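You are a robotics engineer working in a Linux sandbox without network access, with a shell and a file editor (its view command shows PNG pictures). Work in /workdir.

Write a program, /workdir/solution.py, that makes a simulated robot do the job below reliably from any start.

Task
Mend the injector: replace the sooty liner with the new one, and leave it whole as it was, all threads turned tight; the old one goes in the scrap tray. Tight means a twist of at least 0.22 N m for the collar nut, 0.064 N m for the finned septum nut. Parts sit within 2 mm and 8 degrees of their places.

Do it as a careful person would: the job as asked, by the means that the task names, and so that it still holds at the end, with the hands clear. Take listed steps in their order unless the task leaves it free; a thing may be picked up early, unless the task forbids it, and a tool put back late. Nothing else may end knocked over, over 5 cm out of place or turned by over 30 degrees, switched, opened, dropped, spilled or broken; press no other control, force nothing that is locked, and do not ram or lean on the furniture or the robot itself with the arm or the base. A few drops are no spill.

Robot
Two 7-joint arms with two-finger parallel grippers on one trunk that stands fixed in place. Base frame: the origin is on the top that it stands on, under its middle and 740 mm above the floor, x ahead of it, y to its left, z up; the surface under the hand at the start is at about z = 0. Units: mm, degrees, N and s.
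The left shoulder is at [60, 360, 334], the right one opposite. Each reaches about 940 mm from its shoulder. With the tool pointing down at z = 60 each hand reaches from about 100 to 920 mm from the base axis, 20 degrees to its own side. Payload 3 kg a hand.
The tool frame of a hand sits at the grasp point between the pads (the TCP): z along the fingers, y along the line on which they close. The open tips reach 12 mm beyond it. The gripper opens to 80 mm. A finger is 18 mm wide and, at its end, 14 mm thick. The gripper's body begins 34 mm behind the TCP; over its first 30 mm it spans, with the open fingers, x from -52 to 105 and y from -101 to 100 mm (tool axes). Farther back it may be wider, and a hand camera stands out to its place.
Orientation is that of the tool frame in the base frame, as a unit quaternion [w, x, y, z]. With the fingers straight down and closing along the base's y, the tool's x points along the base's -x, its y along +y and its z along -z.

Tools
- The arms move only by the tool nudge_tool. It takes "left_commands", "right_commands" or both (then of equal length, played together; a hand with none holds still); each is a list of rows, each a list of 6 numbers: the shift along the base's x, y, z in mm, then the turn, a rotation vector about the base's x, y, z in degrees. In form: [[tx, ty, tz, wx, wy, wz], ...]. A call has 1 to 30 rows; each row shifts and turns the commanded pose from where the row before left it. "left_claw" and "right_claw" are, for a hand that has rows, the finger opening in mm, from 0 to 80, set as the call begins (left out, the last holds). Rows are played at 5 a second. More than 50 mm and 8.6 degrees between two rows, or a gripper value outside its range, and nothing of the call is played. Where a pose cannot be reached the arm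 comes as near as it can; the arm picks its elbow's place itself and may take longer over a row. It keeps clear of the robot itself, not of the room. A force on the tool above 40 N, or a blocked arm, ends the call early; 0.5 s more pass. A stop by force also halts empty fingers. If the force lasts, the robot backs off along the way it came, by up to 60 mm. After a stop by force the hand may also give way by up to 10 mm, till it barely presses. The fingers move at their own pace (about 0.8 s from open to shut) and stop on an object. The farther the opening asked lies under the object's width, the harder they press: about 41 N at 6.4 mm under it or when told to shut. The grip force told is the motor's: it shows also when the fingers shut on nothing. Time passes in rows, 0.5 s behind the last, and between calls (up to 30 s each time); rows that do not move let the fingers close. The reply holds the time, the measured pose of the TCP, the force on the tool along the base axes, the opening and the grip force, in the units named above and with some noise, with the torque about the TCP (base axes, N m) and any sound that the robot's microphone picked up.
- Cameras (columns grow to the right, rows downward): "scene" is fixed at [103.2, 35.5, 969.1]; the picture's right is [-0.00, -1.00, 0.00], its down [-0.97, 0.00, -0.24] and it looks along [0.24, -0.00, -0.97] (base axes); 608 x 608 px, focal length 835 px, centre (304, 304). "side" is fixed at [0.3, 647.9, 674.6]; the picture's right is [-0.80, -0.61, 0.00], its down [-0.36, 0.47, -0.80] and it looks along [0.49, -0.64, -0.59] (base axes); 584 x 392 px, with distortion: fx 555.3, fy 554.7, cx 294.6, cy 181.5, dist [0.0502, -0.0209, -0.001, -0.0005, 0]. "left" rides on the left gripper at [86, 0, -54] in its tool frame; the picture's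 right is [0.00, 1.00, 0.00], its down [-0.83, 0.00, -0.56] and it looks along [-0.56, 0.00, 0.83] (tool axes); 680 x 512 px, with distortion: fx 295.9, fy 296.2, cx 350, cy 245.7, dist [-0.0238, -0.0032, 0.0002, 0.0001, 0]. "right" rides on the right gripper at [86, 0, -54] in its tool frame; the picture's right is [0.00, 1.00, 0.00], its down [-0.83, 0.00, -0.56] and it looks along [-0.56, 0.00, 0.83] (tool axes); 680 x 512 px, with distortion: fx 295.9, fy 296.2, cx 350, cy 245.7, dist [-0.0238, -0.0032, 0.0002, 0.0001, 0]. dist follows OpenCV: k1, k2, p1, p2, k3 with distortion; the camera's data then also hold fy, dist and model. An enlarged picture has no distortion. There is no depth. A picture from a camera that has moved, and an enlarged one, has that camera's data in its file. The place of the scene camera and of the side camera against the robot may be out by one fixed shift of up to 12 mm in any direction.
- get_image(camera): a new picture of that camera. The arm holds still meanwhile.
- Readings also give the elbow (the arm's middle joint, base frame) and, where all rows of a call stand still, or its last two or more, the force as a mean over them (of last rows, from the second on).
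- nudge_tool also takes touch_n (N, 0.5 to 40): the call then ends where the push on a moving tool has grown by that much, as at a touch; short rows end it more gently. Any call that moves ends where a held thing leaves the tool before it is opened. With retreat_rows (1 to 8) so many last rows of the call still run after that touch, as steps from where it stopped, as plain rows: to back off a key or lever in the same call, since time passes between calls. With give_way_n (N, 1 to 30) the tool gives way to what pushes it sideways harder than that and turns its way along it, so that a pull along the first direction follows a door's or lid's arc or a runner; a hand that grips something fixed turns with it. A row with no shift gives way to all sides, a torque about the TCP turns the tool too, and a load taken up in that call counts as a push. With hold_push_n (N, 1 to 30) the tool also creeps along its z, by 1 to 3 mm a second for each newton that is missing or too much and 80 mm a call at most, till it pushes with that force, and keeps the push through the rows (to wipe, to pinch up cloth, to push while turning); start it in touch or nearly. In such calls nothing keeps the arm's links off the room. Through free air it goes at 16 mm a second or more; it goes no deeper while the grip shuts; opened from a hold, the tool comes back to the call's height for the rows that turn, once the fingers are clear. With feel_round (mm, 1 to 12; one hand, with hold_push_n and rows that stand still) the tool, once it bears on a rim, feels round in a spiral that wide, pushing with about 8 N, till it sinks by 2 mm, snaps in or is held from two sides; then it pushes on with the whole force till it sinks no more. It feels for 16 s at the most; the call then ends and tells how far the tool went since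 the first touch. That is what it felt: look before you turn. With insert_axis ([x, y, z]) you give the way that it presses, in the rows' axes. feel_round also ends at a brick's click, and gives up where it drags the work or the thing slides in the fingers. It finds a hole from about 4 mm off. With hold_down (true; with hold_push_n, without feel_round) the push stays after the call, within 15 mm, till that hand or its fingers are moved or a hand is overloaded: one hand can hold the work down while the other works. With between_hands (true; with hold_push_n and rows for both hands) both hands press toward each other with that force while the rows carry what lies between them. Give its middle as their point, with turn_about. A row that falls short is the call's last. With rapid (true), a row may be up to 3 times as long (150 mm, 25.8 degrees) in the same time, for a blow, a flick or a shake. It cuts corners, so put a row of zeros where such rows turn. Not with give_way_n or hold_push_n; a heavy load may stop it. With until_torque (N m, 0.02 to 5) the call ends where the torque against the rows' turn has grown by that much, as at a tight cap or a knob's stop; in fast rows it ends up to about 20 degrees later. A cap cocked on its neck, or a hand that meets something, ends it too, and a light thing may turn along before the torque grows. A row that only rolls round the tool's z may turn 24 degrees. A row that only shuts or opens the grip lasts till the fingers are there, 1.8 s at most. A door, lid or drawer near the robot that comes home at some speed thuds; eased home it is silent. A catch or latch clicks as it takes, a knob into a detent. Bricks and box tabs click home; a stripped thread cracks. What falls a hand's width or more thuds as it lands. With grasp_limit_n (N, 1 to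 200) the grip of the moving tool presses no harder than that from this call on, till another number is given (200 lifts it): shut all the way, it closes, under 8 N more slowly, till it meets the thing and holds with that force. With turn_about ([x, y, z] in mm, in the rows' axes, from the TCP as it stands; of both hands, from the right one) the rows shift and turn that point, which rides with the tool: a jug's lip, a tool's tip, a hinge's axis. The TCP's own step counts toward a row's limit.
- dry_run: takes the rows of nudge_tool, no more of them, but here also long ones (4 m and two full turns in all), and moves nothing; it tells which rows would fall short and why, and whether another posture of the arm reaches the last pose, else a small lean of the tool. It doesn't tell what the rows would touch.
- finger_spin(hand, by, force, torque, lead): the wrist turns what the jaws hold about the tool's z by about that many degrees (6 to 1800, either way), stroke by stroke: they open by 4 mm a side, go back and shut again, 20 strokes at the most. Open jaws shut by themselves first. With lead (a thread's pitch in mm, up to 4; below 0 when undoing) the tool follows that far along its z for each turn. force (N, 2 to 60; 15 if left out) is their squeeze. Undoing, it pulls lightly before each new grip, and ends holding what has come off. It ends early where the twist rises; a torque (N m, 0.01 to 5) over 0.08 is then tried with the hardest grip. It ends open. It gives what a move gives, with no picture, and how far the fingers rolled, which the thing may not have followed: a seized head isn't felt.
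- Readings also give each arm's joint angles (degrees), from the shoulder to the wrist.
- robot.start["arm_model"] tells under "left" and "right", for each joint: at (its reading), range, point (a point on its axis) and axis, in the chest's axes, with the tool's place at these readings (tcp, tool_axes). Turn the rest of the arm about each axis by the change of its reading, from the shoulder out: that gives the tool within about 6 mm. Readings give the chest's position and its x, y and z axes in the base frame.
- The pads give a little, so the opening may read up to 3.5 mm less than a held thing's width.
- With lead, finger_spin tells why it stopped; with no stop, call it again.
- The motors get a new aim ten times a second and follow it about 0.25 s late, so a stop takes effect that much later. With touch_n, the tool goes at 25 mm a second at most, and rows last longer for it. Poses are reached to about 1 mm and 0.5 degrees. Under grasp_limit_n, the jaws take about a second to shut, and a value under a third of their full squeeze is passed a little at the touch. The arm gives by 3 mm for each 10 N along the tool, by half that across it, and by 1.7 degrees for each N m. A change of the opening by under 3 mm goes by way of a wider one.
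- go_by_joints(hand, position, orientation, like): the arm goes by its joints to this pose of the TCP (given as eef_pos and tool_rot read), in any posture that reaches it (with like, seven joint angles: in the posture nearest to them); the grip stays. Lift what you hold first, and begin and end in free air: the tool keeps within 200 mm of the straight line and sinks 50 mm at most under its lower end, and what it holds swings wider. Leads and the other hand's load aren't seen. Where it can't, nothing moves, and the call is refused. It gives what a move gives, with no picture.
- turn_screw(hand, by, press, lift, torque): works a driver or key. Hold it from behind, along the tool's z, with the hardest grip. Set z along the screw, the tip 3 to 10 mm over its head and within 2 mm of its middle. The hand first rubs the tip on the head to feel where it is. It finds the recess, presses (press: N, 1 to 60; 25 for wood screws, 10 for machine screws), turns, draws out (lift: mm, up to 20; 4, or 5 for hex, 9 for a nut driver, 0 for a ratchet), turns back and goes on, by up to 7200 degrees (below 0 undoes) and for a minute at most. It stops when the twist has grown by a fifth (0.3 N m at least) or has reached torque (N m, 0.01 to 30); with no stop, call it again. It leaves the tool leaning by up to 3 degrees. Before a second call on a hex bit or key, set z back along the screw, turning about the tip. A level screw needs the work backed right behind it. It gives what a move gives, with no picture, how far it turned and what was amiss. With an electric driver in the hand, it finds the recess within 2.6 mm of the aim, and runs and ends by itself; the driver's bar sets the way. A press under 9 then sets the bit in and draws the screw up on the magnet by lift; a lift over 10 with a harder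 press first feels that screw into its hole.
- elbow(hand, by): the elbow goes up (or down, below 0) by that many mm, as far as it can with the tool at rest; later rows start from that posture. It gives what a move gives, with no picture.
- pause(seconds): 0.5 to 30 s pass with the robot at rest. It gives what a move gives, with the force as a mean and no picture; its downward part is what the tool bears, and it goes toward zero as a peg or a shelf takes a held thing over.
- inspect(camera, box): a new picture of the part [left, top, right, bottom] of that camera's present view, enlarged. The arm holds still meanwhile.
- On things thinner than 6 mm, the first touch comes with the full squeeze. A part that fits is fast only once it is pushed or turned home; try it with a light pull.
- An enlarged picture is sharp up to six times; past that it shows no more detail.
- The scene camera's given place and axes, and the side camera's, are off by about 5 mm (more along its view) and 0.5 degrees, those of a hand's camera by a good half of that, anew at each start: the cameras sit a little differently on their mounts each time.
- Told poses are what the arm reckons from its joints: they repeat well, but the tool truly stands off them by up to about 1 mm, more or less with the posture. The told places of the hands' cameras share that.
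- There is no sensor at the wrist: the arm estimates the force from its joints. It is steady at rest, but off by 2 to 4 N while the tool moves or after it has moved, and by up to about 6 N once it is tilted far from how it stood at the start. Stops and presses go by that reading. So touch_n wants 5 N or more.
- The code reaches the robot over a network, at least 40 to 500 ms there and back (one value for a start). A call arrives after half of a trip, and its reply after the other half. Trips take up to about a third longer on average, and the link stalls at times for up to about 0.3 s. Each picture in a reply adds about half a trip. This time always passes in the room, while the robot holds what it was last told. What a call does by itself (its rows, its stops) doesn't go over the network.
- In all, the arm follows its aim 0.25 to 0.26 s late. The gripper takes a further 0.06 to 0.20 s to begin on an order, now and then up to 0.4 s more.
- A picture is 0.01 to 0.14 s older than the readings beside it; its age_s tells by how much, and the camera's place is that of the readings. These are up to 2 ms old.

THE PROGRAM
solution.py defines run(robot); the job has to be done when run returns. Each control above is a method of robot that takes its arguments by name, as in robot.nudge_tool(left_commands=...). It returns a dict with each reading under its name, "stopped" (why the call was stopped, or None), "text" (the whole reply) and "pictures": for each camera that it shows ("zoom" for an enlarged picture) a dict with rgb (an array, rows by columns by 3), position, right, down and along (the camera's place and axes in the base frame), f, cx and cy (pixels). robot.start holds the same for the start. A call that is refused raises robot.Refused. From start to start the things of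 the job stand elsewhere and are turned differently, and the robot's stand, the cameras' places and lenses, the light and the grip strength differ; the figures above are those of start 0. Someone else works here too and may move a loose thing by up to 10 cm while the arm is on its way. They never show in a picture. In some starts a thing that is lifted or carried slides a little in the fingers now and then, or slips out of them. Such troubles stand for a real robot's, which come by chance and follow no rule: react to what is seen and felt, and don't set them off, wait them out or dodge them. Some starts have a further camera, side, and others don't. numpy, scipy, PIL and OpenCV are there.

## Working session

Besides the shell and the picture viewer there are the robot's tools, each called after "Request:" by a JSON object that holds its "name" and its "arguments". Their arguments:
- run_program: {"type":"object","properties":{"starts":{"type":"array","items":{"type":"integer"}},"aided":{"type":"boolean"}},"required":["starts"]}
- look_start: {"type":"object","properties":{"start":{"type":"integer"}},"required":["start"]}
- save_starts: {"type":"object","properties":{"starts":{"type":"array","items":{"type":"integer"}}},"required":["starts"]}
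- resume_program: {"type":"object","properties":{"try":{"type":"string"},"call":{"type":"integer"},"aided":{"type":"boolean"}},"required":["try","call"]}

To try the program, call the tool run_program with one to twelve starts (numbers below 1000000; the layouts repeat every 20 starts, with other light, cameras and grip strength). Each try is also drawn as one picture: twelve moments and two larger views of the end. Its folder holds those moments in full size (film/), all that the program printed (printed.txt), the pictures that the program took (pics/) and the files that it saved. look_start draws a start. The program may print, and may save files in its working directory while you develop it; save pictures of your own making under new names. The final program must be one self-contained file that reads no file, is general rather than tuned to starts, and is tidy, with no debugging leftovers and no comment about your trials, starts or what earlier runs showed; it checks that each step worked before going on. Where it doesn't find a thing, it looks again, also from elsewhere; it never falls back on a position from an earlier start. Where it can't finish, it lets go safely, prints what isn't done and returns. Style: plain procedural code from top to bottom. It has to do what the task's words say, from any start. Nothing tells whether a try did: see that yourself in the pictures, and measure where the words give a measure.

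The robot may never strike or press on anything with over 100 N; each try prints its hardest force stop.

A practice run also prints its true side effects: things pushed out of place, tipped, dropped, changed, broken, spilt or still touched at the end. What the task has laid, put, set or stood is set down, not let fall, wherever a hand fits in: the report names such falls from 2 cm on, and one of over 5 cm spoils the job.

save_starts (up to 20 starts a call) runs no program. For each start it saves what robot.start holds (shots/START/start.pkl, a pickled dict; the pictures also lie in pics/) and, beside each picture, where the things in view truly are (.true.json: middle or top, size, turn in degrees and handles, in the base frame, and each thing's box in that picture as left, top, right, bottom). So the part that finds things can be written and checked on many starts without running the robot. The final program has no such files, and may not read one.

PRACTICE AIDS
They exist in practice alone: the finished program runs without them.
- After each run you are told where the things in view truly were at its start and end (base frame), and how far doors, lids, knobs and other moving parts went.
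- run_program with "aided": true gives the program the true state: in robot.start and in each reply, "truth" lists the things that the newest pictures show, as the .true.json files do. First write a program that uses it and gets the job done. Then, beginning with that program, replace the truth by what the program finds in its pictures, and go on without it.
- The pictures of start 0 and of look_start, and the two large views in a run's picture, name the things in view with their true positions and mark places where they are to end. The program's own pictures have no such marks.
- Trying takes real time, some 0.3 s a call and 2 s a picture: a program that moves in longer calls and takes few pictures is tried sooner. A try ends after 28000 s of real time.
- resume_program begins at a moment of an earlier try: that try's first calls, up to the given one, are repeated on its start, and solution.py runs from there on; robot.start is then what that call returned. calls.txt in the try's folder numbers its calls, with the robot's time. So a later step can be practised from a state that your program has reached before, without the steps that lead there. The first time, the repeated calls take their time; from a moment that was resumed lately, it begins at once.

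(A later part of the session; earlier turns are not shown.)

```bash
cd /workdir && ls && wc -l src/*.py && cat src/0_head.py src/1_motion.py
```

```text
__pycache__
dev
pics
runs
shots
solution.py
src
start0
   60 src/0_head.py
  145 src/1_motion.py
  186 src/2_vision.py
  182 src/3_find.py
  484 src/4_job.py
 1057 total
"""Replace the sooty liner of an injector with the new one and put the injector together again.

Lengths are in mm, angles in degrees, forces in N. A place is x, y in the base frame.
The guard comes off, the collar nut is undone, and the head is lifted off with both nuts on it.
Guard and head wait on the bench while the liners are changed.
"""
import cv2
import numpy as np
from scipy import ndimage
from scipy.optimize import least_squares
from scipy.spatial.transform import Rotation

# The robot.
SHOULDERS = {"left": np.array([60.0, 360.0]), "right": np.array([60.0, -360.0])}
FEET = [SHOULDERS["left"], SHOULDERS["right"], np.zeros(2)]
RESTS = {"left": np.array([400.0, 490.0]), "right": np.array([430.0, -430.0])}
REST_HEIGHT = 420
STRAIGHT_DOWN = Rotation.from_matrix(np.diag([-1.0, 1.0, -1.0]))
FINGERTIP = 12
HAND_BODY = np.array([(x, y, z) for x in np.linspace(-52, 105, 9) for y in np.linspace(-101, 101, 11) for z in (-34, -90)])
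STILL = [0.0] * 6
TRIES = 4

# Heights on the whole injector.
NUT_TOP = 131
GUARD_TOP = 114
GUARD_FOOT = 40
HEAD_FOOT = 80
NECK_TOP = 84
LINER_TOP = 100
# The nuts: the twists (N m) at which they are tight, the collar's width, and the keys' play to either side.
COLLAR_TWIST = 0.22
SEPTUM_TWIST = 0.064
COLLAR_WIDTH = 33
KEY_PLAY = 8.5
# The liner: its size, the middle of its band below its top, and its top while in the stand.
LINER_LENGTH = 78
LINER_WIDTH = 6.3
BAND_DEPTH = 7
STAND_LINER_TOP = 86.5
TRAY_FLOOR = 4
# Parts that wait on the bench: width, height of the top there, grip below the top, grip force.
PARTS = {"guard": (50, GUARD_TOP - GUARD_FOOT, 10, 25), "head": (30, NUT_TOP - HEAD_FOOT, 5, 20)}

# Tints relative to the mat's: red, blue, tolerance.
COLOURS = {"mat": (0.0, -0.02, 0.14), "grey": (0.19, 0.14, 0.11), "navy": (0.08, 0.31, 0.12),
           "yellow": (0.42, -0.85, 0.3), "green": (-0.8, -0.3, 0.68), "orange": (0.55, -0.5, 0.19)}
# Plates: length, width, height, colour, least score.
PLATES = {"injector": (140, 110, 6, "navy", 0.42), "stand": (110, 90, 6, "grey", 0.62),
          "tray": (130, 100, 18, "yellow", 0.5)}
# Dark openings: radius, rings (inner radius, outer radius, weight), least score.
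OPENINGS = {"nut": (1.5, [(0, 1.1, -1), (2.5, 13, 1), (17, 21, -0.3)], 0.45),
            "bore": (3.5, [(0, 3, -1), (4.3, 6, 0.6), (8, 11, 0.4)], 0.7),
            "guard": (17.5, [(0, 15, -1), (19, 23, 0.5), (28, 34, 0.5)], 0.7)}
# The map of the bench.
MAP_MIDDLE = np.array([300.0, 0.0])
MAP_STEP = 5
MAP_PLACES = MAP_MIDDLE + MAP_STEP * np.dstack(np.meshgrid(np.arange(-90, 91), np.arange(-90, 91)))

state = {}


# ---------------------------------------------------------------- moving

def call(control, **arguments):
    reply = getattr(state["robot"], control)(**arguments)
    if "right_eef_pos" in reply:
        state["reading"] = reply
    return reply


def reading(name):
    return state["reading"][state["hand"] + "_" + name]


def position():
    return np.array(reading("eef_pos"), float)


def attitude():
    return Rotation.from_quat(np.roll(reading("tool_rot"), -1))


def direction(angle):
    return np.array([np.cos(np.radians(angle)), np.sin(np.radians(angle))])


def angle_of(vector):
    return np.degrees(np.arctan2(vector[1], vector[0]))


def wrap(angle, period=360):
    return (angle + period / 2) % period - period / 2


def heading():
    """The way that the hand's camera faces."""
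    return angle_of(attitude().apply([-1, 0, 0]))


def bearing(place):
    """The easiest heading at a place: away from the shoulder."""
    return angle_of(place - SHOULDERS[state["hand"]])


def pointing(yaw, tilt=0.0):
    """Fingers down at a heading; a tilt lifts the camera's side."""
    return Rotation.from_euler("ZY", [yaw, tilt], degrees=True) * STRAIGHT_DOWN


def steps_through(poses):
    """The shift and turn from each pose (position, rotation) to the next, beginning with the present one."""
    poses = [(position(), attitude())] + list(poses)
    return [np.append(after[0] - before[0], (after[1] * before[1].inv()).as_rotvec(degrees=True))
            for before, after in zip(poses, poses[1:])]


def split(step, pace):
    count = int(max(1, np.ceil(np.linalg.norm(step[:3]) / pace), np.ceil(np.linalg.norm(step[3:]) / 8)))
    return [step / count] * count


def in_reach(poses):
    rows = [step.tolist() for step in steps_through(poses)]
    return "fall short" not in call("dry_run", **{state["hand"] + "_commands": rows})["text"]


def play(rows, claw=None, **options):
    """Play rows; returns None, or what ended them: "touch", "slip" or "reach". Raises at an overload."""
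    hand = state["hand"]
    if claw is not None:
        options[hand + "_claw"] = claw
    for first in range(0, len(rows), 30):
        options[hand + "_commands"] = [[float(value) for value in row] for row in rows[first:first + 30]]
        reply = call("nudge_tool", **options)
        stopped = reply["stopped"] or ""
        if "left the tool" in stopped:
            return "slip"
        if stopped and "touch_n" in options:
            return "touch"
        if stopped:
            raise RuntimeError("the arm was stopped: " + stopped)
        if "out of reach" in reply["text"]:
            return "reach"
    return None


def move(place, height, rotation=None, pace=35, **options):
    target = (np.append(place, height), attitude() if rotation is None else rotation)
    return play(split(steps_through([target])[0], pace), **options)


def rise(height, pace=25):
    return play(split(np.array([0, 0, height - position()[2], 0, 0, 0]), pace))


def travel(place, height, yaw, claw=None):
    """Go through free air: up first, down last. False if the held thing slipped out on the way."""
    legs = [(place, height)]
    if position()[2] < height - 10:
        legs.insert(0, (position()[:2], height))
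    elif position()[2] > height + 10 and np.linalg.norm(position()[:2] - place) > 40:
        legs.insert(0, (place, position()[2]))
    for index, (leg_place, leg_height) in enumerate(legs):
        rising = index == 0 and leg_height > position()[2] + 10
        if move(leg_place, leg_height, None if rising and len(legs) > 1 else pointing(yaw), claw=claw) == "slip":
            return False
    if np.linalg.norm(position() - np.append(place, height)) > 12:
        raise RuntimeError("the hand can't reach the place it needs")
    return True


def lower(place, heights, yaw, touch=6):
    """Feel down through the heights, steering back onto the place each time; returns what ended it early."""
    for height in heights:
        outcome = move(place, height, pointing(yaw), pace=5, touch_n=touch)
        if outcome:
            return outcome
    return None


def roll(angle, first_rows=(), **options):
    """Turn the hand about the upright, anticlockwise from above."""
    count = int(np.ceil(abs(angle) / 23)) or 1
    return play(list(first_rows) + [[0, 0, 0, 0, 0, angle / count]] * count, **options)


def grip(force):
    play([STILL], claw=0, grasp_limit_n=force)


def release(opening):
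    play([STILL], claw=opening)


def holding(width):
    return width - 3.5 < reading("opening") < width + 2 and reading("gripper_force") > 1.5


def rest(hand):
    """Send a hand up and out of the way."""
    worker, state["hand"] = state["hand"], hand
    rise(REST_HEIGHT if position()[2] > 250 else 250, 45)
    move(RESTS[hand], REST_HEIGHT, pointing(bearing(RESTS[hand])), pace=45)
    state["hand"] = worker
```

```bash
cd /workdir && cat src/2_vision.py
```

```text
# ---------------------------------------------------------------- reading pictures

def make_view(picture):
    """A picture as tints (log red/green, log blue/green, log green) with its camera's geometry."""
    logs = np.log(cv2.GaussianBlur(picture["rgb"].astype(np.float32), (0, 0), 1.0) + 4)
    return {"tint": np.dstack([logs[..., 0] - logs[..., 1], logs[..., 2] - logs[..., 1], logs[..., 1]]),
            "position": np.array(picture["position"], float),
            "axes": np.array([picture["right"], picture["down"], picture["along"]], float),
            "f": picture["f"],
            "centre": np.array([picture["cx"], picture["cy"]]) - 0.5}


def to_pixels(view, points):
    local = (points - view["position"]) @ view["axes"].T
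    return view["centre"] + view["f"] * local[..., :2] / np.maximum(local[..., 2:], 1.0)


def to_plane(view, pixel, height):
    """The x, y where a pixel's ray meets a level plane."""
    ray = np.append((pixel - view["centre"]) / view["f"], 1.0) @ view["axes"]
    return (view["position"] + ray * (height - view["position"][2]) / min(ray[2], -1e-3))[:2]


def tints_at(view, points):
    """The tints seen at a two-dimensional array of points; NaN outside the picture."""
    pixels = to_pixels(view, points).astype(np.float32)
    return cv2.remap(view["tint"], pixels[..., 0], pixels[..., 1], cv2.INTER_LINEAR, borderValue=(np.nan,) * 3)


def square(half, step):
    """Offsets x, y of a square grid."""
    count = int(half / step)
    line = np.arange(-count, count + 1) * float(step)
    return np.dstack(np.meshgrid(line, line))


def level(places, height):
    return np.concatenate([places, np.full(places.shape[:-1] + (1,), float(height))], axis=-1)


def mat_tint(view):
    """The tint of the bench mat, which is the greenest large surface in front of the robot."""
    tints = tints_at(view, level(square(300, 5)[:, 30:-30] + [250, 0], 0)).reshape(-1, 3)
    tints = tints[np.isfinite(tints[:, 0])]
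    low, high = np.percentile(tints[:, 0], [10, 45])
    return np.median(tints[(tints[:, 0] >= low) & (tints[:, 0] <= high)], axis=0)


def coloured(tints, colour):
    red, blue, tolerance = COLOURS[colour]
    return np.hypot(tints[..., 0] - red, tints[..., 1] - blue) < tolerance


def best_match(image, kernel, allowed):
    """The highest response of a kernel among the allowed cells, and that cell."""
    response = cv2.filter2D(image.astype(np.float32), -1, kernel.astype(np.float32), borderType=cv2.BORDER_CONSTANT)
    response[~allowed] = -np.inf
    cell = np.unravel_index(np.argmax(response), response.shape)
    return response[cell], cell


def match_plate(view, name, near, reach, step, angles):
    height, colour = PLATES[name][2:4]
    places = square(reach + 110, step) + near
    tints = tints_at(view, level(places, height))
    image = coloured(tints, colour).astype(float) - coloured(tints, "mat")
    allowed = np.linalg.norm(places - near, axis=-1) <= reach
    for foot in FEET:
        allowed &= np.linalg.norm(places - foot, axis=-1) > 110
    offsets = square(110, step)
    best = (-np.inf, near, 0.0)
    for angle in angles:
        beyond = beyond_plate(offsets, name, angle)
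        inside = np.clip(-beyond / step + 0.5, 0, 1) * (beyond > -30)
        around = np.clip(beyond / step + 0.5, 0, 1) * (beyond < 14)
        score, cell = best_match(image, (inside / inside.sum() - around / around.sum()) / 2, allowed)
        if score > best[0]:
            best = (score, places[cell], float(angle))
    return best


def find_plate(view, name, near, reach):
    """The middle and the heading of the long side of a rectangular plate on the mat, or None."""
    score, middle, angle = match_plate(view, name, near, reach, 4, range(0, 180, 6))
    if score < PLATES[name][4]:
        return None
    return match_plate(view, name, middle, 8, 1, angle + np.arange(-6, 7))[1:]


def find_patch(view, mask, near, height, reach, areas):
    """The place of the patch in a mask that has a fitting area (mm2) and lies nearest, or None."""
    count, _, stats, middles = cv2.connectedComponentsWithStats(mask.astype(np.uint8))
    found = None
    for index in range(1, count):
        place = to_plane(view, middles[index], height)
        depth = (np.append(place, height) - view["position"]) @ view["axes"][2]
        area = stats[index, cv2.CC_STAT_AREA] * (depth / view["f"]) ** 2
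        if areas[0] < area < areas[1] and np.linalg.norm(place - near) < reach:
            found, reach = place, np.linalg.norm(place - near)
    return found


def fit_dark_circle(view, middle, height, radius):
    """Fit the rim of a dark disc; returns its middle, or None if the rim isn't that circle."""
    spokes = np.array([direction(angle) for angle in range(0, 360, 6)])
    play = min(0.5 * radius, 3.0)
    radii = np.linspace(radius - play, radius + play, 61)
    for _ in range(2):
        light = np.exp(tints_at(view, level(middle + spokes[:, None] * radii[:, None], height))[..., 2] / 2)
        slope = np.nan_to_num(ndimage.gaussian_filter1d(light, 3, axis=1, order=1, mode="nearest"))
        rim = radii[np.argmax(slope, axis=1)]
        fit = least_squares(lambda p: spokes @ p[:2] + p[2] - rim, [0, 0, radius], loss="cauchy", f_scale=play / 10)
        middle = middle + fit.x[:2]
    if np.mean(abs(fit.fun) < play / 4) < 0.6 or abs(fit.x[2] - radius) > 0.7 * play:
        return None
    return middle


def find_opening(view, name, near, height, reach):
    """The middle of a round dark opening, told from others by the rings that surround it, or None."""
    radius, rings, least = OPENINGS[name]
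    step = max(radius / 6, reach / 150)
    places = square(reach + rings[-1][1], step) + near
    tints = tints_at(view, level(places, height))
    image = coloured(tints, "green") if name == "nut" else np.nan_to_num(np.clip(tints[..., 2], -2.2, 0.3))
    distance = np.linalg.norm(square(rings[-1][1], step), axis=-1)
    kernel = np.zeros(distance.shape)
    for inner, outer, weight in rings:
        ring = (distance >= inner) & (distance <= outer)
        kernel += weight * ring / ring.sum()
    score, cell = best_match(image, kernel, np.linalg.norm(places - near, axis=-1) <= reach)
    return fit_dark_circle(view, places[cell], height, radius) if score > least else None


def find_band(view, near, top, reach):
    """The axis of an upright new liner, told by its blue band, whose near side is what shows."""
    red, blue = view["tint"][..., 0], view["tint"][..., 1]
    place = find_patch(view, (blue - red > 0.8) & (red < 0), near, top - BAND_DEPTH, reach, (6, 80))
    if place is None:
        return None
    return place + np.pi / 8 * LINER_WIDTH * direction(angle_of(place - view["position"][:2]))


def find_rod(view, near, reach, height):
    """The contrast, middle and heading of what looks most like a liner lying at that height."""
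    places = square(reach + 50, 1) + near
    tints = np.nan_to_num(tints_at(view, level(places, height)))
    image = (tints @ [1, 0.5, -0.1]).astype(np.float32)
    offsets, best = square(42, 1), (-np.inf, near, 0.0)
    for angle in range(0, 180, 3):
        along, across = abs(offsets @ direction(angle)), offsets @ direction(angle + 90)
        strips = [np.clip(2.5 - abs(across - shift), 0, 1) * (along < LINER_LENGTH / 2) for shift in (0, -7, 7)]
        rod, left, right = (cv2.filter2D(image, -1, (strip / strip.sum()).astype(np.float32)) for strip in strips)
        contrast = np.where(np.linalg.norm(places - near, axis=-1) <= reach, rod - np.maximum(left, right), -np.inf)
        cell = np.unravel_index(np.argmax(contrast), contrast.shape)
        if contrast[cell] > best[0]:
            best = (contrast[cell], places[cell], float(angle))
    return best


def guard_shows(view, axis):
    """Whether the guard's black rim stands round the injector's axis."""
    towards = angle_of(view["position"][:2] - axis)
    rim = np.array([[axis + 22 * direction(towards + angle) for angle in range(-60, 61, 5)]])
    tints = tints_at(view, level(rim, GUARD_TOP))
    return np.mean(coloured(tints, "grey") & (tints[..., 2] < -0.3)) > 0.7


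def hanging_tip(view):
    """Tool y and z at which the held glass liner's end shows on the plane x = 0; None unless mat lies behind it."""
    step = 0.15
    y, z = np.meshgrid(np.arange(-14, 14, step), np.arange(45, 112, step))
    tints = tints_at(view, position() + np.dstack([0 * y, y, z]) @ attitude().as_matrix().T)
    across, along = np.moveaxis(square(12, step), -1, 0)
    beyond = np.hypot(across, np.maximum(along, 0) / 1.5) - LINER_WIDTH / 2
    inside, around = (beyond < 0) & (beyond > -1.5), (beyond > 0) & (beyond < 1.5)
    weight = np.where(along > 0, 2.5, 1.0)
    kernel = inside * weight / (inside * weight).sum() - around * weight / (around * weight).sum()
    score, cell = best_match(np.nan_to_num(tints[..., 2] + 1.5 * tints[..., 0]), kernel, (abs(y) < 6) & (abs(z - 78) < 20))
    gap = np.hypot(y - y[cell], np.maximum(z - z[cell], 0) / 1.5)
    behind = (gap > 4.2) & (gap < 6.5) & (z > z[cell] - 12)
    if score < 0.08 or np.mean(coloured(tints, "mat")[behind]) < 0.9:
        return None
    return y[cell], z[cell]
```

```bash
cd /workdir && cat src/3_find.py
```

```text
# ---------------------------------------------------------------- looking and planning

def look(point=None, half=30, camera=None):
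    """A new view from a camera (the working hand's if none is named): whole, or enlarged round a point."""
    camera = camera or state["hand"]
    size, focus, centre = state["lenses"][camera]
    corner, span = np.zeros(2), size
    if point is not None:
        offset, axes = state["mounts"][camera]
        local = axes @ (attitude().inv().apply(point - position()) - offset)
        span = size * np.clip(2 * half * focus / local[2] / size[1], 1 / 6, 1)
        corner = np.clip(centre + focus * local[:2] / local[2] - span / 2, 0, size - span)
    box = [int(value) for value in np.append(corner, corner + span)]
    view = make_view(call("inspect", camera=camera, box=box)["pictures"]["zoom"])
    if camera not in state["mats"]:
        state["mats"][camera] = mat_tint(view)
    view["tint"] -= state["mats"][camera]
    if camera in state["mount errors"]:
        shift, turn = state["mount errors"][camera]
        view["position"] += attitude().apply(shift)
        view["axes"] = Rotation.from_rotvec(attitude().apply(turn), degrees=True).apply(view["axes"])
    return view


def calibrate(place, height):
    """Find how the hand's camera truly sits, by sighting the septum nut's hole from all round."""
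    yaw, rays = bearing(place), []
    for above, ahead, offsets in ((85, 25, (0, 110, -70)), (28, 0, (-70, 20, 110))):
        for offset in offsets:
            if offset == offsets[0]:
                travel(place + ahead * direction(yaw), height + above, yaw + offset)
            else:
                roll(offset - wrap(heading() - yaw))
            view = look(np.append(place, height))
            hole = find_opening(view, "nut", place, height, 20)
            if hole is not None:
                rays.append((view["position"], np.append(hole, height) - view["position"], attitude()))
    roll(wrap(yaw - heading()))
    if len(rays) < 4:
        raise RuntimeError("the septum nut doesn't show well enough")

    def misses(guess):
        gaps = [guess[:3] / 4, guess[3:6] / 0.35, [(guess[8] - height) / 0.7]]
        for origin, ray, rotation in rays:
            ray = Rotation.from_rotvec(rotation.apply(guess[3:6]), degrees=True).apply(ray / np.linalg.norm(ray))
            gaps.append(np.cross(guess[6:] - origin - rotation.apply(guess[:3]), ray) / 0.15)
        return np.concatenate(gaps)

    guess = least_squares(misses, np.r_[np.zeros(6), place, height], loss="soft_l1", f_scale=2).x
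    state["mount errors"][state["hand"]] = (guess[:3], guess[3:6])


def survey(names):
    """Find plates anywhere on the bench, from one viewpoint after another."""
    hand, missing = state["hand"], list(names)
    viewpoints = [("scene", None), ("scene", "rest"), ("side", None), (hand, (330, -130)), (hand, (330, 130))]
    for camera, vantage in viewpoints:
        if camera not in state["lenses"]:
            continue
        if vantage == "rest":
            rest("left")
            rest("right")
        elif vantage is not None:
            travel(np.array(vantage, float), 380, 0)
        view = look(camera=camera)
        for name in list(missing):
            found = find_plate(view, name, MAP_MIDDLE, 450)
            if found is not None:
                state["plates"][name] = found
                missing.remove(name)
        note_bench(view)
        if not missing:
            return
    raise RuntimeError("can't find the " + " and the ".join(missing))


def visit(name, height, yaw=None, ahead=30):
    """Hover over a plate and find it afresh. Returns its middle, or None if the held thing slipped out."""
    for _ in range(TRIES):
        place = state["plates"][name][0]
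        facing = bearing(place) if yaw is None else yaw
        if not travel(place + ahead * direction(facing), height, facing):
            return None
        found = find_plate(look(), name, place, 150)
        if found is None:
            rest(state["hand"])
            survey([name])
        else:
            state["plates"][name] = found
            if np.linalg.norm(found[0] - place) < 30:
                return found[0]
    raise RuntimeError("can't find the " + name)


def pinpoint(name, near, height, reach=15):
    """Find an opening or the new liner's band close up; against glare, try from other sides. None if it isn't there."""
    yaw, hover = heading(), position()[2]
    for offset in (0, 40, -40):
        if offset and move(near + 30 * direction(yaw + offset), hover, pointing(yaw + offset)) == "slip":
            return None
        view = look(np.append(near, height), reach + (35 if name == "guard" else 15))
        found = find_band(view, near, height, reach) if name == "band" else find_opening(view, name, near, height, reach)
        if found is not None:
            return found
    return None


def note_bench(view):
    """Add to the map where a view shows bare mat, and where a white sheet."""
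    tints = tints_at(view, level(MAP_PLACES, 0))
    state["bare"] |= coloured(tints, "mat")
    state["white"] |= coloured(tints, "grey") & (tints[..., 2] > 0.3)


def furniture():
    """The map's cells that hold something other than mat and the things of the job."""
    taken = ~ndimage.binary_opening(ndimage.binary_closing(state["bare"]), iterations=2)
    for place in state["first seen"]:
        taken &= np.linalg.norm(MAP_PLACES - place, axis=-1) > 100
    return taken


def on_map(grid, places):
    cells = np.clip(np.rint((places - MAP_PLACES[0, 0]) / MAP_STEP), 0, len(grid) - 1).astype(int)
    return grid[cells[..., 1], cells[..., 0]]


def skyline():
    """How high the furniture may stand over each cell of the map: the leaflet leans back, boxes rise at once."""
    taken = furniture()
    sheet = ndimage.maximum_filter(ndimage.uniform_filter(state["white"].astype(float), 13) > 0.4, 19)
    slope = 2 * MAP_STEP * ndimage.distance_transform_edt(ndimage.binary_dilation(taken, iterations=2))
    return np.clip(slope, 100 * ndimage.binary_dilation(taken & ~sheet, iterations=3), 270)


def headroom(pose, heights):
    """How far the hand's body stays above what stands on the bench."""
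    points = pose[0] + pose[1].apply(HAND_BODY)
    floor = on_map(heights, points[:, :2])
    injector = state["plates"]["injector"][0]
    posts = [(injector, 17, NUT_TOP), (injector, 35, GUARD_FOOT), (state["plates"]["stand"][0], 12, STAND_LINER_TOP)]
    posts += [(place, PARTS[name][0] / 2, PARTS[name][1]) for name, (place, _) in state["parked"].items()]
    for place, radius, top in posts:
        floor = np.maximum(floor, top * (np.linalg.norm(points[:, :2] - place, axis=1) < radius + 22))
    return np.min(points[:, 2] - floor)


def beyond_plate(offsets, name, angle):
    """How far points, given from a plate's middle, lie outside its outline."""
    length, width = PLATES[name][:2]
    return np.maximum(abs(offsets @ direction(angle)) - length / 2, abs(offsets @ direction(angle + 90)) - width / 2)


def parking_spots(height):
    """Bare places with a heading at which the hand can come down to that height, the best first."""
    places = MAP_PLACES[::2, ::2].reshape(-1, 2)
    injector, stand, tray = (state["plates"][name][0] for name in ("injector", "stand", "tray"))

    def away(point):
        return np.linalg.norm(places - point, axis=-1)

    def short_of(point, distance):
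        return np.maximum(distance - away(point), 0)

    share = np.clip((places - stand) @ (injector - stand) / np.sum((injector - stand) ** 2), 0, 1)
    gaps = [on_map(MAP_STEP * ndimage.distance_transform_edt(~furniture()), places) - 42,
            away(stand + share[:, None] * (injector - stand)) - 65,
            away(FEET[2]) - 150, away(SHOULDERS["right"]) - 260, away(SHOULDERS["left"]) - 230]
    gaps += [beyond_plate(places - place, name, angle) - 42 for name, (place, angle) in state["plates"].items()]
    gaps += [away(place) - 90 for place, _ in state["parked"].values()]
    gap = np.min(gaps, axis=0)
    cost = (away(injector) - 4 * np.minimum(gap, 20) + 2 * short_of(tray, 180) + short_of(SHOULDERS["right"], 380)
            + short_of(SHOULDERS["left"], 330) + 2 * short_of(FEET[2], 220))
    heights = skyline()
    for index in np.argsort(cost):
        if gap[index] > 0:
            for yaw in bearing(places[index]) + np.array([0, -25, 25, -50, 50]):
                if headroom((np.append(places[index], height), pointing(yaw)), heights) > 10:
                    yield places[index], yaw
                    break
```

```bash
cd /workdir && cat src/4_job.py
```

```text
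# ---------------------------------------------------------------- handling the parts

def take(place, height, yaw, width, force):
    """Come down round a thing and grip it; whether the fingers hold it."""
    opening = min(width + 20, 80)
    travel(place, position()[2], yaw, claw=opening)
    if lower(place, [height + 6, height + 2, height], yaw) is None:
        grip(force)
        if holding(width):
            return True
    release(opening)
    return False


def lift(height, width):
    """Lift the held thing straight up; whether it is still held."""
    return rise(height, 15) != "slip" and holding(width)


def choose_spot(name):
    """A bare place within reach on which to stand the guard or the head, and the hand's heading there."""
    _, top, depth, _ = PARTS[name]
    note_bench(look())
    refused = []
    for place, yaw in parking_spots(top - depth):
        if len(refused) < 15 and all(np.linalg.norm(place - other) > 30 for other in refused):
            if in_reach([(np.append(place, height), pointing(yaw)) for height in (position()[2], top - depth)]):
                return place, yaw
            refused.append(place)
    raise RuntimeError("no free spot for the " + name)


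def park(name, place, yaw):
    """Stand the held guard or head on the bench; False if it slipped out on the way."""
    width, top, depth, _ = PARTS[name]
    if not travel(place, position()[2], yaw) or move(place, top - depth + 35, pointing(yaw), pace=20) == "slip":
        return False
    if lower(place, [top - depth - 6], yaw) == "slip" or not holding(width):
        return False
    release(min(width + 25, 80))
    state["parked"][name] = (position()[:2], yaw)
    rise(top + 60)
    return True


def find_parked(name):
    """The axis of the guard or the head where it stands on the bench."""
    near, yaw = state["parked"][name]
    top = PARTS[name][1]
    travel(near + 20 * direction(yaw), 165, yaw, claw=80)
    for offset in (0, 110, -70):
        if offset:
            roll(offset - wrap(heading() - yaw))
        view = look()
        if name == "guard":
            place = find_opening(view, "guard", near, top, 130)
        else:
            place = find_patch(view, coloured(view["tint"], "green"), near, top - 5, 130, (350, 1500))
        if place is not None:
            travel(place + 20 * direction(yaw), top + 65, yaw)
            place = pinpoint("guard" if name == "guard" else "nut", place, top)
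        if place is not None:
            state["parked"][name] = (place, yaw)
            return place
    raise RuntimeError("can't find the " + name + " standing on the bench")


def fetch(name, hover):
    """Pick the guard or the head up from the bench; whether it is held."""
    width, top, depth, force = PARTS[name]
    place = find_parked(name)
    return take(place, top - depth, state["parked"][name][1], width, force) and lift(hover, width)


def enter(place, yaw, entry, depth):
    """Lower the held part past the height where it meets its mate, pecking round if it lands on the rim."""
    pecks = [(0, 0)] + [(radius, angle) for radius in (1.1, 2.2) for angle in (0, 180, 90, 270, 45, 225, 135, 315)]
    for radius, angle in pecks:
        heights = [entry + 7, entry + 3, entry - depth] if radius == 0 else [position()[2] - 1, entry - depth]
        outcome = lower(place + radius * direction(yaw + angle), heights, yaw)
        if outcome != "touch":
            return outcome is None
        if rise(position()[2] + 4) == "slip":
            return False
    return False


def press_down(height, force):
    """Push straight down until the force is felt, at most to the height; whether it was felt."""
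    return play(split(np.array([0, 0, height - position()[2], 0, 0, 0]), 4), touch_n=force) == "touch"


def find_nut(hover=NUT_TOP + 60):
    """The injector's axis, from the hole in the septum nut; None if the nut isn't up there."""
    middle = visit("injector", hover, ahead=45 if hover > 200 else 30)
    return None if middle is None else pinpoint("nut", middle, NUT_TOP)


def feel_nut(axis, yaw):
    """Lower the open hand over the head until its palm rests on the septum nut; the hand's height there."""
    travel(axis, NUT_TOP + 22, yaw, claw=48)
    if lower(axis, [NUT_TOP - 18, NUT_TOP - 25, NUT_TOP - 39], yaw) != "touch" or position()[2] > NUT_TOP - 25:
        raise RuntimeError("the head isn't where it should be")
    return position()[2]


def face(yaw, offset):
    """Roll the hand to a heading counted from yaw, by the way that the wrist has room for."""
    roll(offset - 45 - wrap(heading() - yaw - 45))


def stroke(yaw, begin, end, force, width, push=0.0):
    """Grip a nut at one heading, counted from yaw, and turn it to another. The fingers slide on it where it resists
    with more than their friction, so the grip's force sets the twist."""
    face(yaw, begin)
    grip(force)
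    if not holding(width):
        release(48)
        raise RuntimeError("the fingers miss the nut")
    roll(end - begin, [[0, 0, -push, 0, 0, 0]] if push else [])
    release(42)
    if push:
        play([[0, 0, push, 0, 0, 0]])


def spun_tight(yaw, angle, force, torque, pitch):
    """Let the wrist run a nut down by that angle at the most; whether its twist rose to the torque."""
    face(yaw, 20)
    reply = call("finger_spin", hand=state["hand"], by=angle, force=force, torque=torque, lead=pitch)
    return "rose to the torque" in reply["text"]


def leave_head(yaw):
    face(yaw, 0)
    rise(NUT_TOP + 25)


# ---------------------------------------------------------------- the steps of the job

def get_ready():
    survey(PLATES)
    afar = state["plates"]["injector"][0]
    rest("left")
    rise(max(position()[2], 340), 45)
    axis = find_nut(NUT_TOP + 85)
    if axis is None:
        raise RuntimeError("can't find the septum nut")
    calibrate(axis, NUT_TOP)
    if np.linalg.norm(axis - afar) < 35:
        for layer in ("bare", "white"):
            state[layer] = np.roll(state[layer], np.rint((axis - afar) / MAP_STEP).astype(int), axis=(1, 0))
        for name in ("stand", "tray"):
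            place, angle = state["plates"][name]
            state["plates"][name] = (place + axis - afar, angle)
    state["first seen"] = [afar] + [place for place, _ in state["plates"].values()]


def take_guard_off():
    width, _, depth, force = PARTS["guard"]
    for _ in range(TRIES):
        axis = find_nut()
        if axis is None:
            continue
        if not guard_shows(look(), axis):
            state["parked"]["guard"] = (position()[:2], bearing(axis))
            find_parked("guard")
            return
        state["guard yaw"] = bearing(axis) - state["plates"]["injector"][1]
        spot = choose_spot("guard")
        if take(axis, GUARD_TOP - depth, bearing(axis), width, force) and lift(NUT_TOP + 76, width) and park("guard", *spot):
            return
        release(80)
    raise RuntimeError("the guard doesn't come off")


def take_head_off():
    width, _, depth, force = PARTS["head"]
    strokes = 6
    for _ in range(TRIES + 1):
        axis = find_nut()
        if axis is None:
            raise RuntimeError("can't find the head on the injector")
        yaw = bearing(axis)
        if strokes:
            state.setdefault("seated height", feel_nut(axis, yaw))
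            rise(position()[2] + 1.6)
            stroke(yaw, -70, -30, 45, COLLAR_WIDTH)
            for _ in range(strokes):
                stroke(yaw, -70, 160, 16, COLLAR_WIDTH)
            leave_head(yaw)
            strokes = 0
            continue
        state["head yaw"] = (yaw, state["plates"]["injector"][1])
        spot = choose_spot("head")
        if take(axis, NUT_TOP - depth, yaw, width, force):
            if play([[0, 0, 2, 0, 0, 0]] * 4, touch_n=7) == "touch":
                strokes = 3
            elif lift(NUT_TOP + 38, width) and park("head", *spot):
                return
        release(60)
    raise RuntimeError("the head doesn't come off")


def laying_moves(tray, angle):
    """Poses that set the held liner's end on the tray's floor and let it swing down between the fingers."""
    reach, heights, options = LINER_LENGTH - 1, skyline(), []
    first = bearing(tray) + wrap(angle - bearing(tray), 180)
    for yaw in (first, first - 180, first + 180):
        for first_tilt, last_tilt in ((30, 5), (30, 30)):
            if -115 < yaw - bearing(tray) < 175:
                end = np.append(tray - 36 * direction(yaw), TRAY_FLOOR + 2)
                poses = [(end + reach * np.append(np.sin(lean) * direction(yaw), np.cos(lean)), pointing(yaw, tilt))
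                         for lean, tilt in zip(np.radians(np.linspace(first_tilt, 70, 9)), np.linspace(first_tilt, last_tilt, 9))]
                options.append((min(headroom(pose, heights) for pose in poses), poses))
    for room, poses in sorted(options, key=lambda option: -min(option[0], 10)):
        poses = [(poses[0][0] + [0, 0, 110], poses[0][1]), (poses[0][0] + [0, 0, 16], poses[0][1])] + poses
        if in_reach(poses):
            return poses
    raise RuntimeError("the hand can't reach into the tray")


def lay_in_tray():
    """Lay the held liner down in the tray; False if it slipped out before."""
    tray = state["plates"]["tray"][0]
    outward = max(330 - np.linalg.norm(tray - SHOULDERS[state["hand"]]), 30)
    if visit("tray", position()[2], ahead=min(outward, 110)) is None:
        return False
    poses = laying_moves(*state["plates"]["tray"])
    for point, rotation in poses[:2]:
        if move(point[:2], point[2], rotation, pace=25) == "slip":
            return False
    play([row for step in steps_through(poses[2:]) for row in split(step, 5)], grasp_limit_n=4, touch_n=15)
    release(18)
    rise(position()[2] + 110)
    return True


def in_tray():
    tray, angle = state["plates"]["tray"]
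    contrast, place, _ = find_rod(look(), tray, 50, TRAY_FLOOR + 3)
    return contrast > 0.18 and beyond_plate(place - tray, "tray", angle) < -5


def scrap_old_liner():
    for _ in range(TRIES):
        middle = visit("injector", NUT_TOP + 35)
        view = look(np.append(middle, LINER_TOP))
        axis = find_patch(view, coloured(view["tint"], "orange"), middle, LINER_TOP - 1, 15, (15, 90))
        if axis is None:
            raise RuntimeError("can't find the sooty liner")
        if take(axis, LINER_TOP - 1, bearing(axis), LINER_WIDTH, 14) and lift(NECK_TOP + 105, LINER_WIDTH) and lay_in_tray():
            if not in_tray():
                raise RuntimeError("the sooty liner doesn't show in the tray")
            return
        release(30)
    raise RuntimeError("the sooty liner doesn't come out")


def fetch_new_liner():
    """Draw the new liner out of its stand; whether it is held."""
    hover = STAND_LINER_TOP + 45
    stand, injector = state["plates"]["stand"][0], state["plates"]["injector"][0]
    travel(injector + 0.4 * (stand - injector), NUT_TOP + 25, bearing(stand), claw=26)
    for yaw in bearing(stand) + np.array([0, 25, 50, -25, 75, -50]):
        if in_reach([(np.append(stand, height), pointing(yaw)) for height in (hover, STAND_LINER_TOP - 3)]):
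            break
    move(stand, hover, pointing(yaw))
    axis = pinpoint("band", visit("stand", hover, yaw, ahead=0), STAND_LINER_TOP, 20)
    if axis is None:
        raise RuntimeError("can't find the new liner in its stand")
    if not (take(axis, STAND_LINER_TOP - 1, yaw, LINER_WIDTH, 16) and lift(hover + 5, LINER_WIDTH)):
        return False
    return move((axis + injector) / 2, NECK_TOP + 105, pointing(bearing(injector)), pace=20) != "slip"


def liner_in_hand():
    """Where the held liner's end hangs in the tool's frame, or None if that can't be seen from here."""
    view = look(position() + attitude().apply([0, 0, 35]), 48)
    tip = hanging_tip(view)
    red, blue = view["tint"][..., 0], view["tint"][..., 1]
    rows, columns = np.nonzero(ndimage.binary_opening((blue - red > 0.8) & (red < 0), iterations=3))
    middle = abs(columns - to_pixels(view, position())[0]) < 40
    if tip is None or middle.sum() < 200:
        return None
    eye = attitude().inv().apply(view["position"] - position())
    band = np.append(to_plane(view, np.array([columns[middle].mean(), rows[middle].mean()]), 0), 0)
    band = attitude().inv().apply(band - position())
    band_slope, tip_slope = (band[2] - eye[2]) / (eye[0] - band[0]), (tip[1] - eye[2]) / eye[0]
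    band_z = eye[2] + band_slope * (eye[0] - np.pi / 8 * LINER_WIDTH)
    tip_x = (tip[1] - band_z - (LINER_LENGTH - BAND_DEPTH)) / tip_slope
    state["liner"] = (tip, band_z)
    return np.array([tip_x, tip[0], band_z + LINER_LENGTH - BAND_DEPTH])


def put_liner_in():
    """Lower the held liner into the injector's bore and let it go there."""
    middle = visit("injector", NECK_TOP + 105)
    if middle is None:
        return
    tip = None
    for yaw in bearing(middle) + np.array([0, -40, 40, -80, 80]):
        if yaw != bearing(middle) and not travel(middle + 30 * direction(yaw), NECK_TOP + 105, yaw):
            return
        tip = liner_in_hand()
        if tip is not None:
            break
    if tip is None:
        tip = np.array([0, 0, LINER_LENGTH - 1])
    axis = pinpoint("bore", middle, NECK_TOP)
    if not holding(LINER_WIDTH):
        return
    if axis is None:
        raise RuntimeError("can't find the injector's bore")
    place = axis - pointing(yaw).apply(tip)[:2]
    if travel(place, position()[2], yaw) and enter(place, yaw, NECK_TOP + tip[2], 8):
        lower(axis, [LINER_TOP - LINER_LENGTH + tip[2] - 4], yaw, 7)
    elif holding(LINER_WIDTH):
        raise RuntimeError("the new liner doesn't go into the bore")


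def fit_new_liner():
    for _ in range(TRIES):
        if fetch_new_liner():
            put_liner_in()
        release(24)
        middle = visit("injector", NUT_TOP + 35)
        if find_band(look(np.append(middle, LINER_TOP)), middle, LINER_TOP, 8) is not None:
            return
    raise RuntimeError("the new liner isn't in the injector")


def put_head_on():
    """Lower the held head over the liner onto the neck and let it go there."""
    depth = PARTS["head"][2]
    middle = visit("injector", NUT_TOP + 50)
    axis = None if middle is None else pinpoint("band", middle, LINER_TOP)
    if not holding(PARTS["head"][0]):
        return
    if axis is None:
        raise RuntimeError("can't find the liner in the injector")
    yaw, plate_angle = state["head yaw"]
    turned = wrap(state["plates"]["injector"][1] - plate_angle, 180)
    yaw += turned if abs(turned) > 2 else 0
    if travel(axis, position()[2], yaw) and enter(axis, yaw, NUT_TOP - depth + 20, 13):
        press_down(NUT_TOP - depth - 4, 7)
    elif holding(PARTS["head"][0]):
        raise RuntimeError("the head doesn't go onto the neck")


def fit_head():
    for _ in range(TRIES):
        if fetch("head", NUT_TOP + 50):
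            put_head_on()
        release(55)
        axis = find_nut()
        if axis is not None:
            break
    else:
        raise RuntimeError("the head isn't on the injector")
    del state["parked"]["head"]
    state["axis"] = axis
    seat_keys(axis, bearing(axis))


def seat_keys(axis, yaw):
    """Turn the head until its keys sit in the neck's slots and bear on their ends, then back to the slots' middle."""
    for _ in range(TRIES):
        proud = feel_nut(axis, yaw) - state["seated height"]
        rise(NUT_TOP - PARTS["head"][2] + proud)
        sweep = 200 if proud > 1.5 else 30
        face(yaw, sweep - 50 if proud > 1.5 else 20)
        grip(12)
        roll(-sweep, [[0, 0, -2, 0, 0, 0]] if proud > 1.5 else [])
        roll(KEY_PLAY)
        release(48)
        if proud <= 1.5:
            return
        leave_head(yaw)
    raise RuntimeError("the head's keys don't find their slots")


def tighten_collar():
    axis, yaw, level_height = state["axis"], bearing(state["axis"]), state["seated height"] + 2.6
    for strokes in (6, 3, 3):
        lower(axis, [level_height + 6, level_height + 1], yaw)
        for count in range(strokes):
            stroke(yaw, 160, -70, 12, COLLAR_WIDTH, push=1.0 if count < 2 else 0.0)
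            if count == 1:
                play([[0, 0, -1, 0, 0, 0]])
        if spun_tight(yaw, 60, 26, 1.25 * COLLAR_TWIST, 1.3):
            stroke(yaw, 20, -5, 30, COLLAR_WIDTH)
            return
        face(yaw, 0)
    leave_head(yaw)
    raise RuntimeError("the collar nut doesn't get tight")


def tighten_septum_nut():
    width, _, depth, _ = PARTS["head"]
    yaw = bearing(state["axis"])
    rise(NUT_TOP - depth)
    tight = spun_tight(yaw, 720, 8, 1.25 * SEPTUM_TWIST, 1.0)
    stroke(yaw, 20, -10, 13, width)
    leave_head(yaw)
    if not tight:
        raise RuntimeError("the septum nut doesn't get tight")


def put_guard_on():
    """Lower the held guard over the head, push it home and let it go."""
    width, top, depth, _ = PARTS["guard"]
    axis = find_nut(NUT_TOP + 85)
    if not holding(width):
        return
    if axis is None:
        raise RuntimeError("can't find the septum nut")
    yaw = bearing(axis) + wrap(state["guard yaw"] + state["plates"]["injector"][1] - bearing(axis), 180)
    if travel(axis, position()[2], yaw) and enter(axis, yaw, NUT_TOP + top - depth, 10):
        press_down(GUARD_TOP - depth - 6, 14)
    elif holding(width):
        raise RuntimeError("the guard doesn't go over the head")


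def fit_guard():
    for _ in range(TRIES):
        if fetch("guard", NUT_TOP + 85):
            put_guard_on()
        release(80)
        axis = find_nut()
        if axis is not None and guard_shows(look(), axis):
            break
    else:
        raise RuntimeError("the guard isn't on the injector")
    del state["parked"]["guard"]
    yaw = bearing(axis)
    travel(axis, NUT_TOP + 22, yaw, claw=38)
    lower(axis, [GUARD_TOP + FINGERTIP - 8], yaw, 16)
    if abs(position()[2] - FINGERTIP - GUARD_TOP) > 2:
        raise RuntimeError("the guard doesn't snap home")


def let_go():
    """Set down whatever the hand holds, gently and where it is, and open the hand."""
    if reading("gripper_force") > 1.5 and reading("opening") > 2:
        press_down(FINGERTIP + 5, 6)
    release(min(reading("opening") + 15, 80))


def begin(robot):
    state.clear()
    state.update({"robot": robot, "reading": robot.start, "lenses": {}, "mounts": {}, "mount errors": {}, "mats": {},
                  "plates": {}, "parked": {},
                  "bare": np.zeros(MAP_PLACES.shape[:2], bool), "white": np.zeros(MAP_PLACES.shape[:2], bool)})
    for camera, picture in robot.start["pictures"].items():
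        state["lenses"][camera] = (np.array(picture["rgb"].shape[1::-1]), picture["f"], np.array([picture["cx"], picture["cy"]]))
    for hand in ("left", "right"):
        state["hand"], picture = hand, robot.start["pictures"][hand]
        into_tool = attitude().inv()
        state["mounts"][hand] = (into_tool.apply(np.array(picture["position"]) - position()),
                                 into_tool.apply([picture["right"], picture["down"], picture["along"]]))


def job():
    return [("find the things", get_ready), ("take the guard off", take_guard_off), ("take the head off", take_head_off),
            ("scrap the sooty liner", scrap_old_liner), ("fit the new liner", fit_new_liner), ("fit the head", fit_head),
            ("tighten the collar nut", tighten_collar), ("tighten the septum nut", tighten_septum_nut),
            ("fit the guard", fit_guard)]


def run(robot):
    begin(robot)
    steps = job()
    try:
        while steps:
            steps[0][1]()
            steps.pop(0)
    except (RuntimeError, robot.Refused) as trouble:
        print("Stopped: %s. Not done: %s." % (trouble, ", ".join(name for name, _ in steps)))
        let_go()
    else:
        print("The injector is mended.")
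    rise(260)
```

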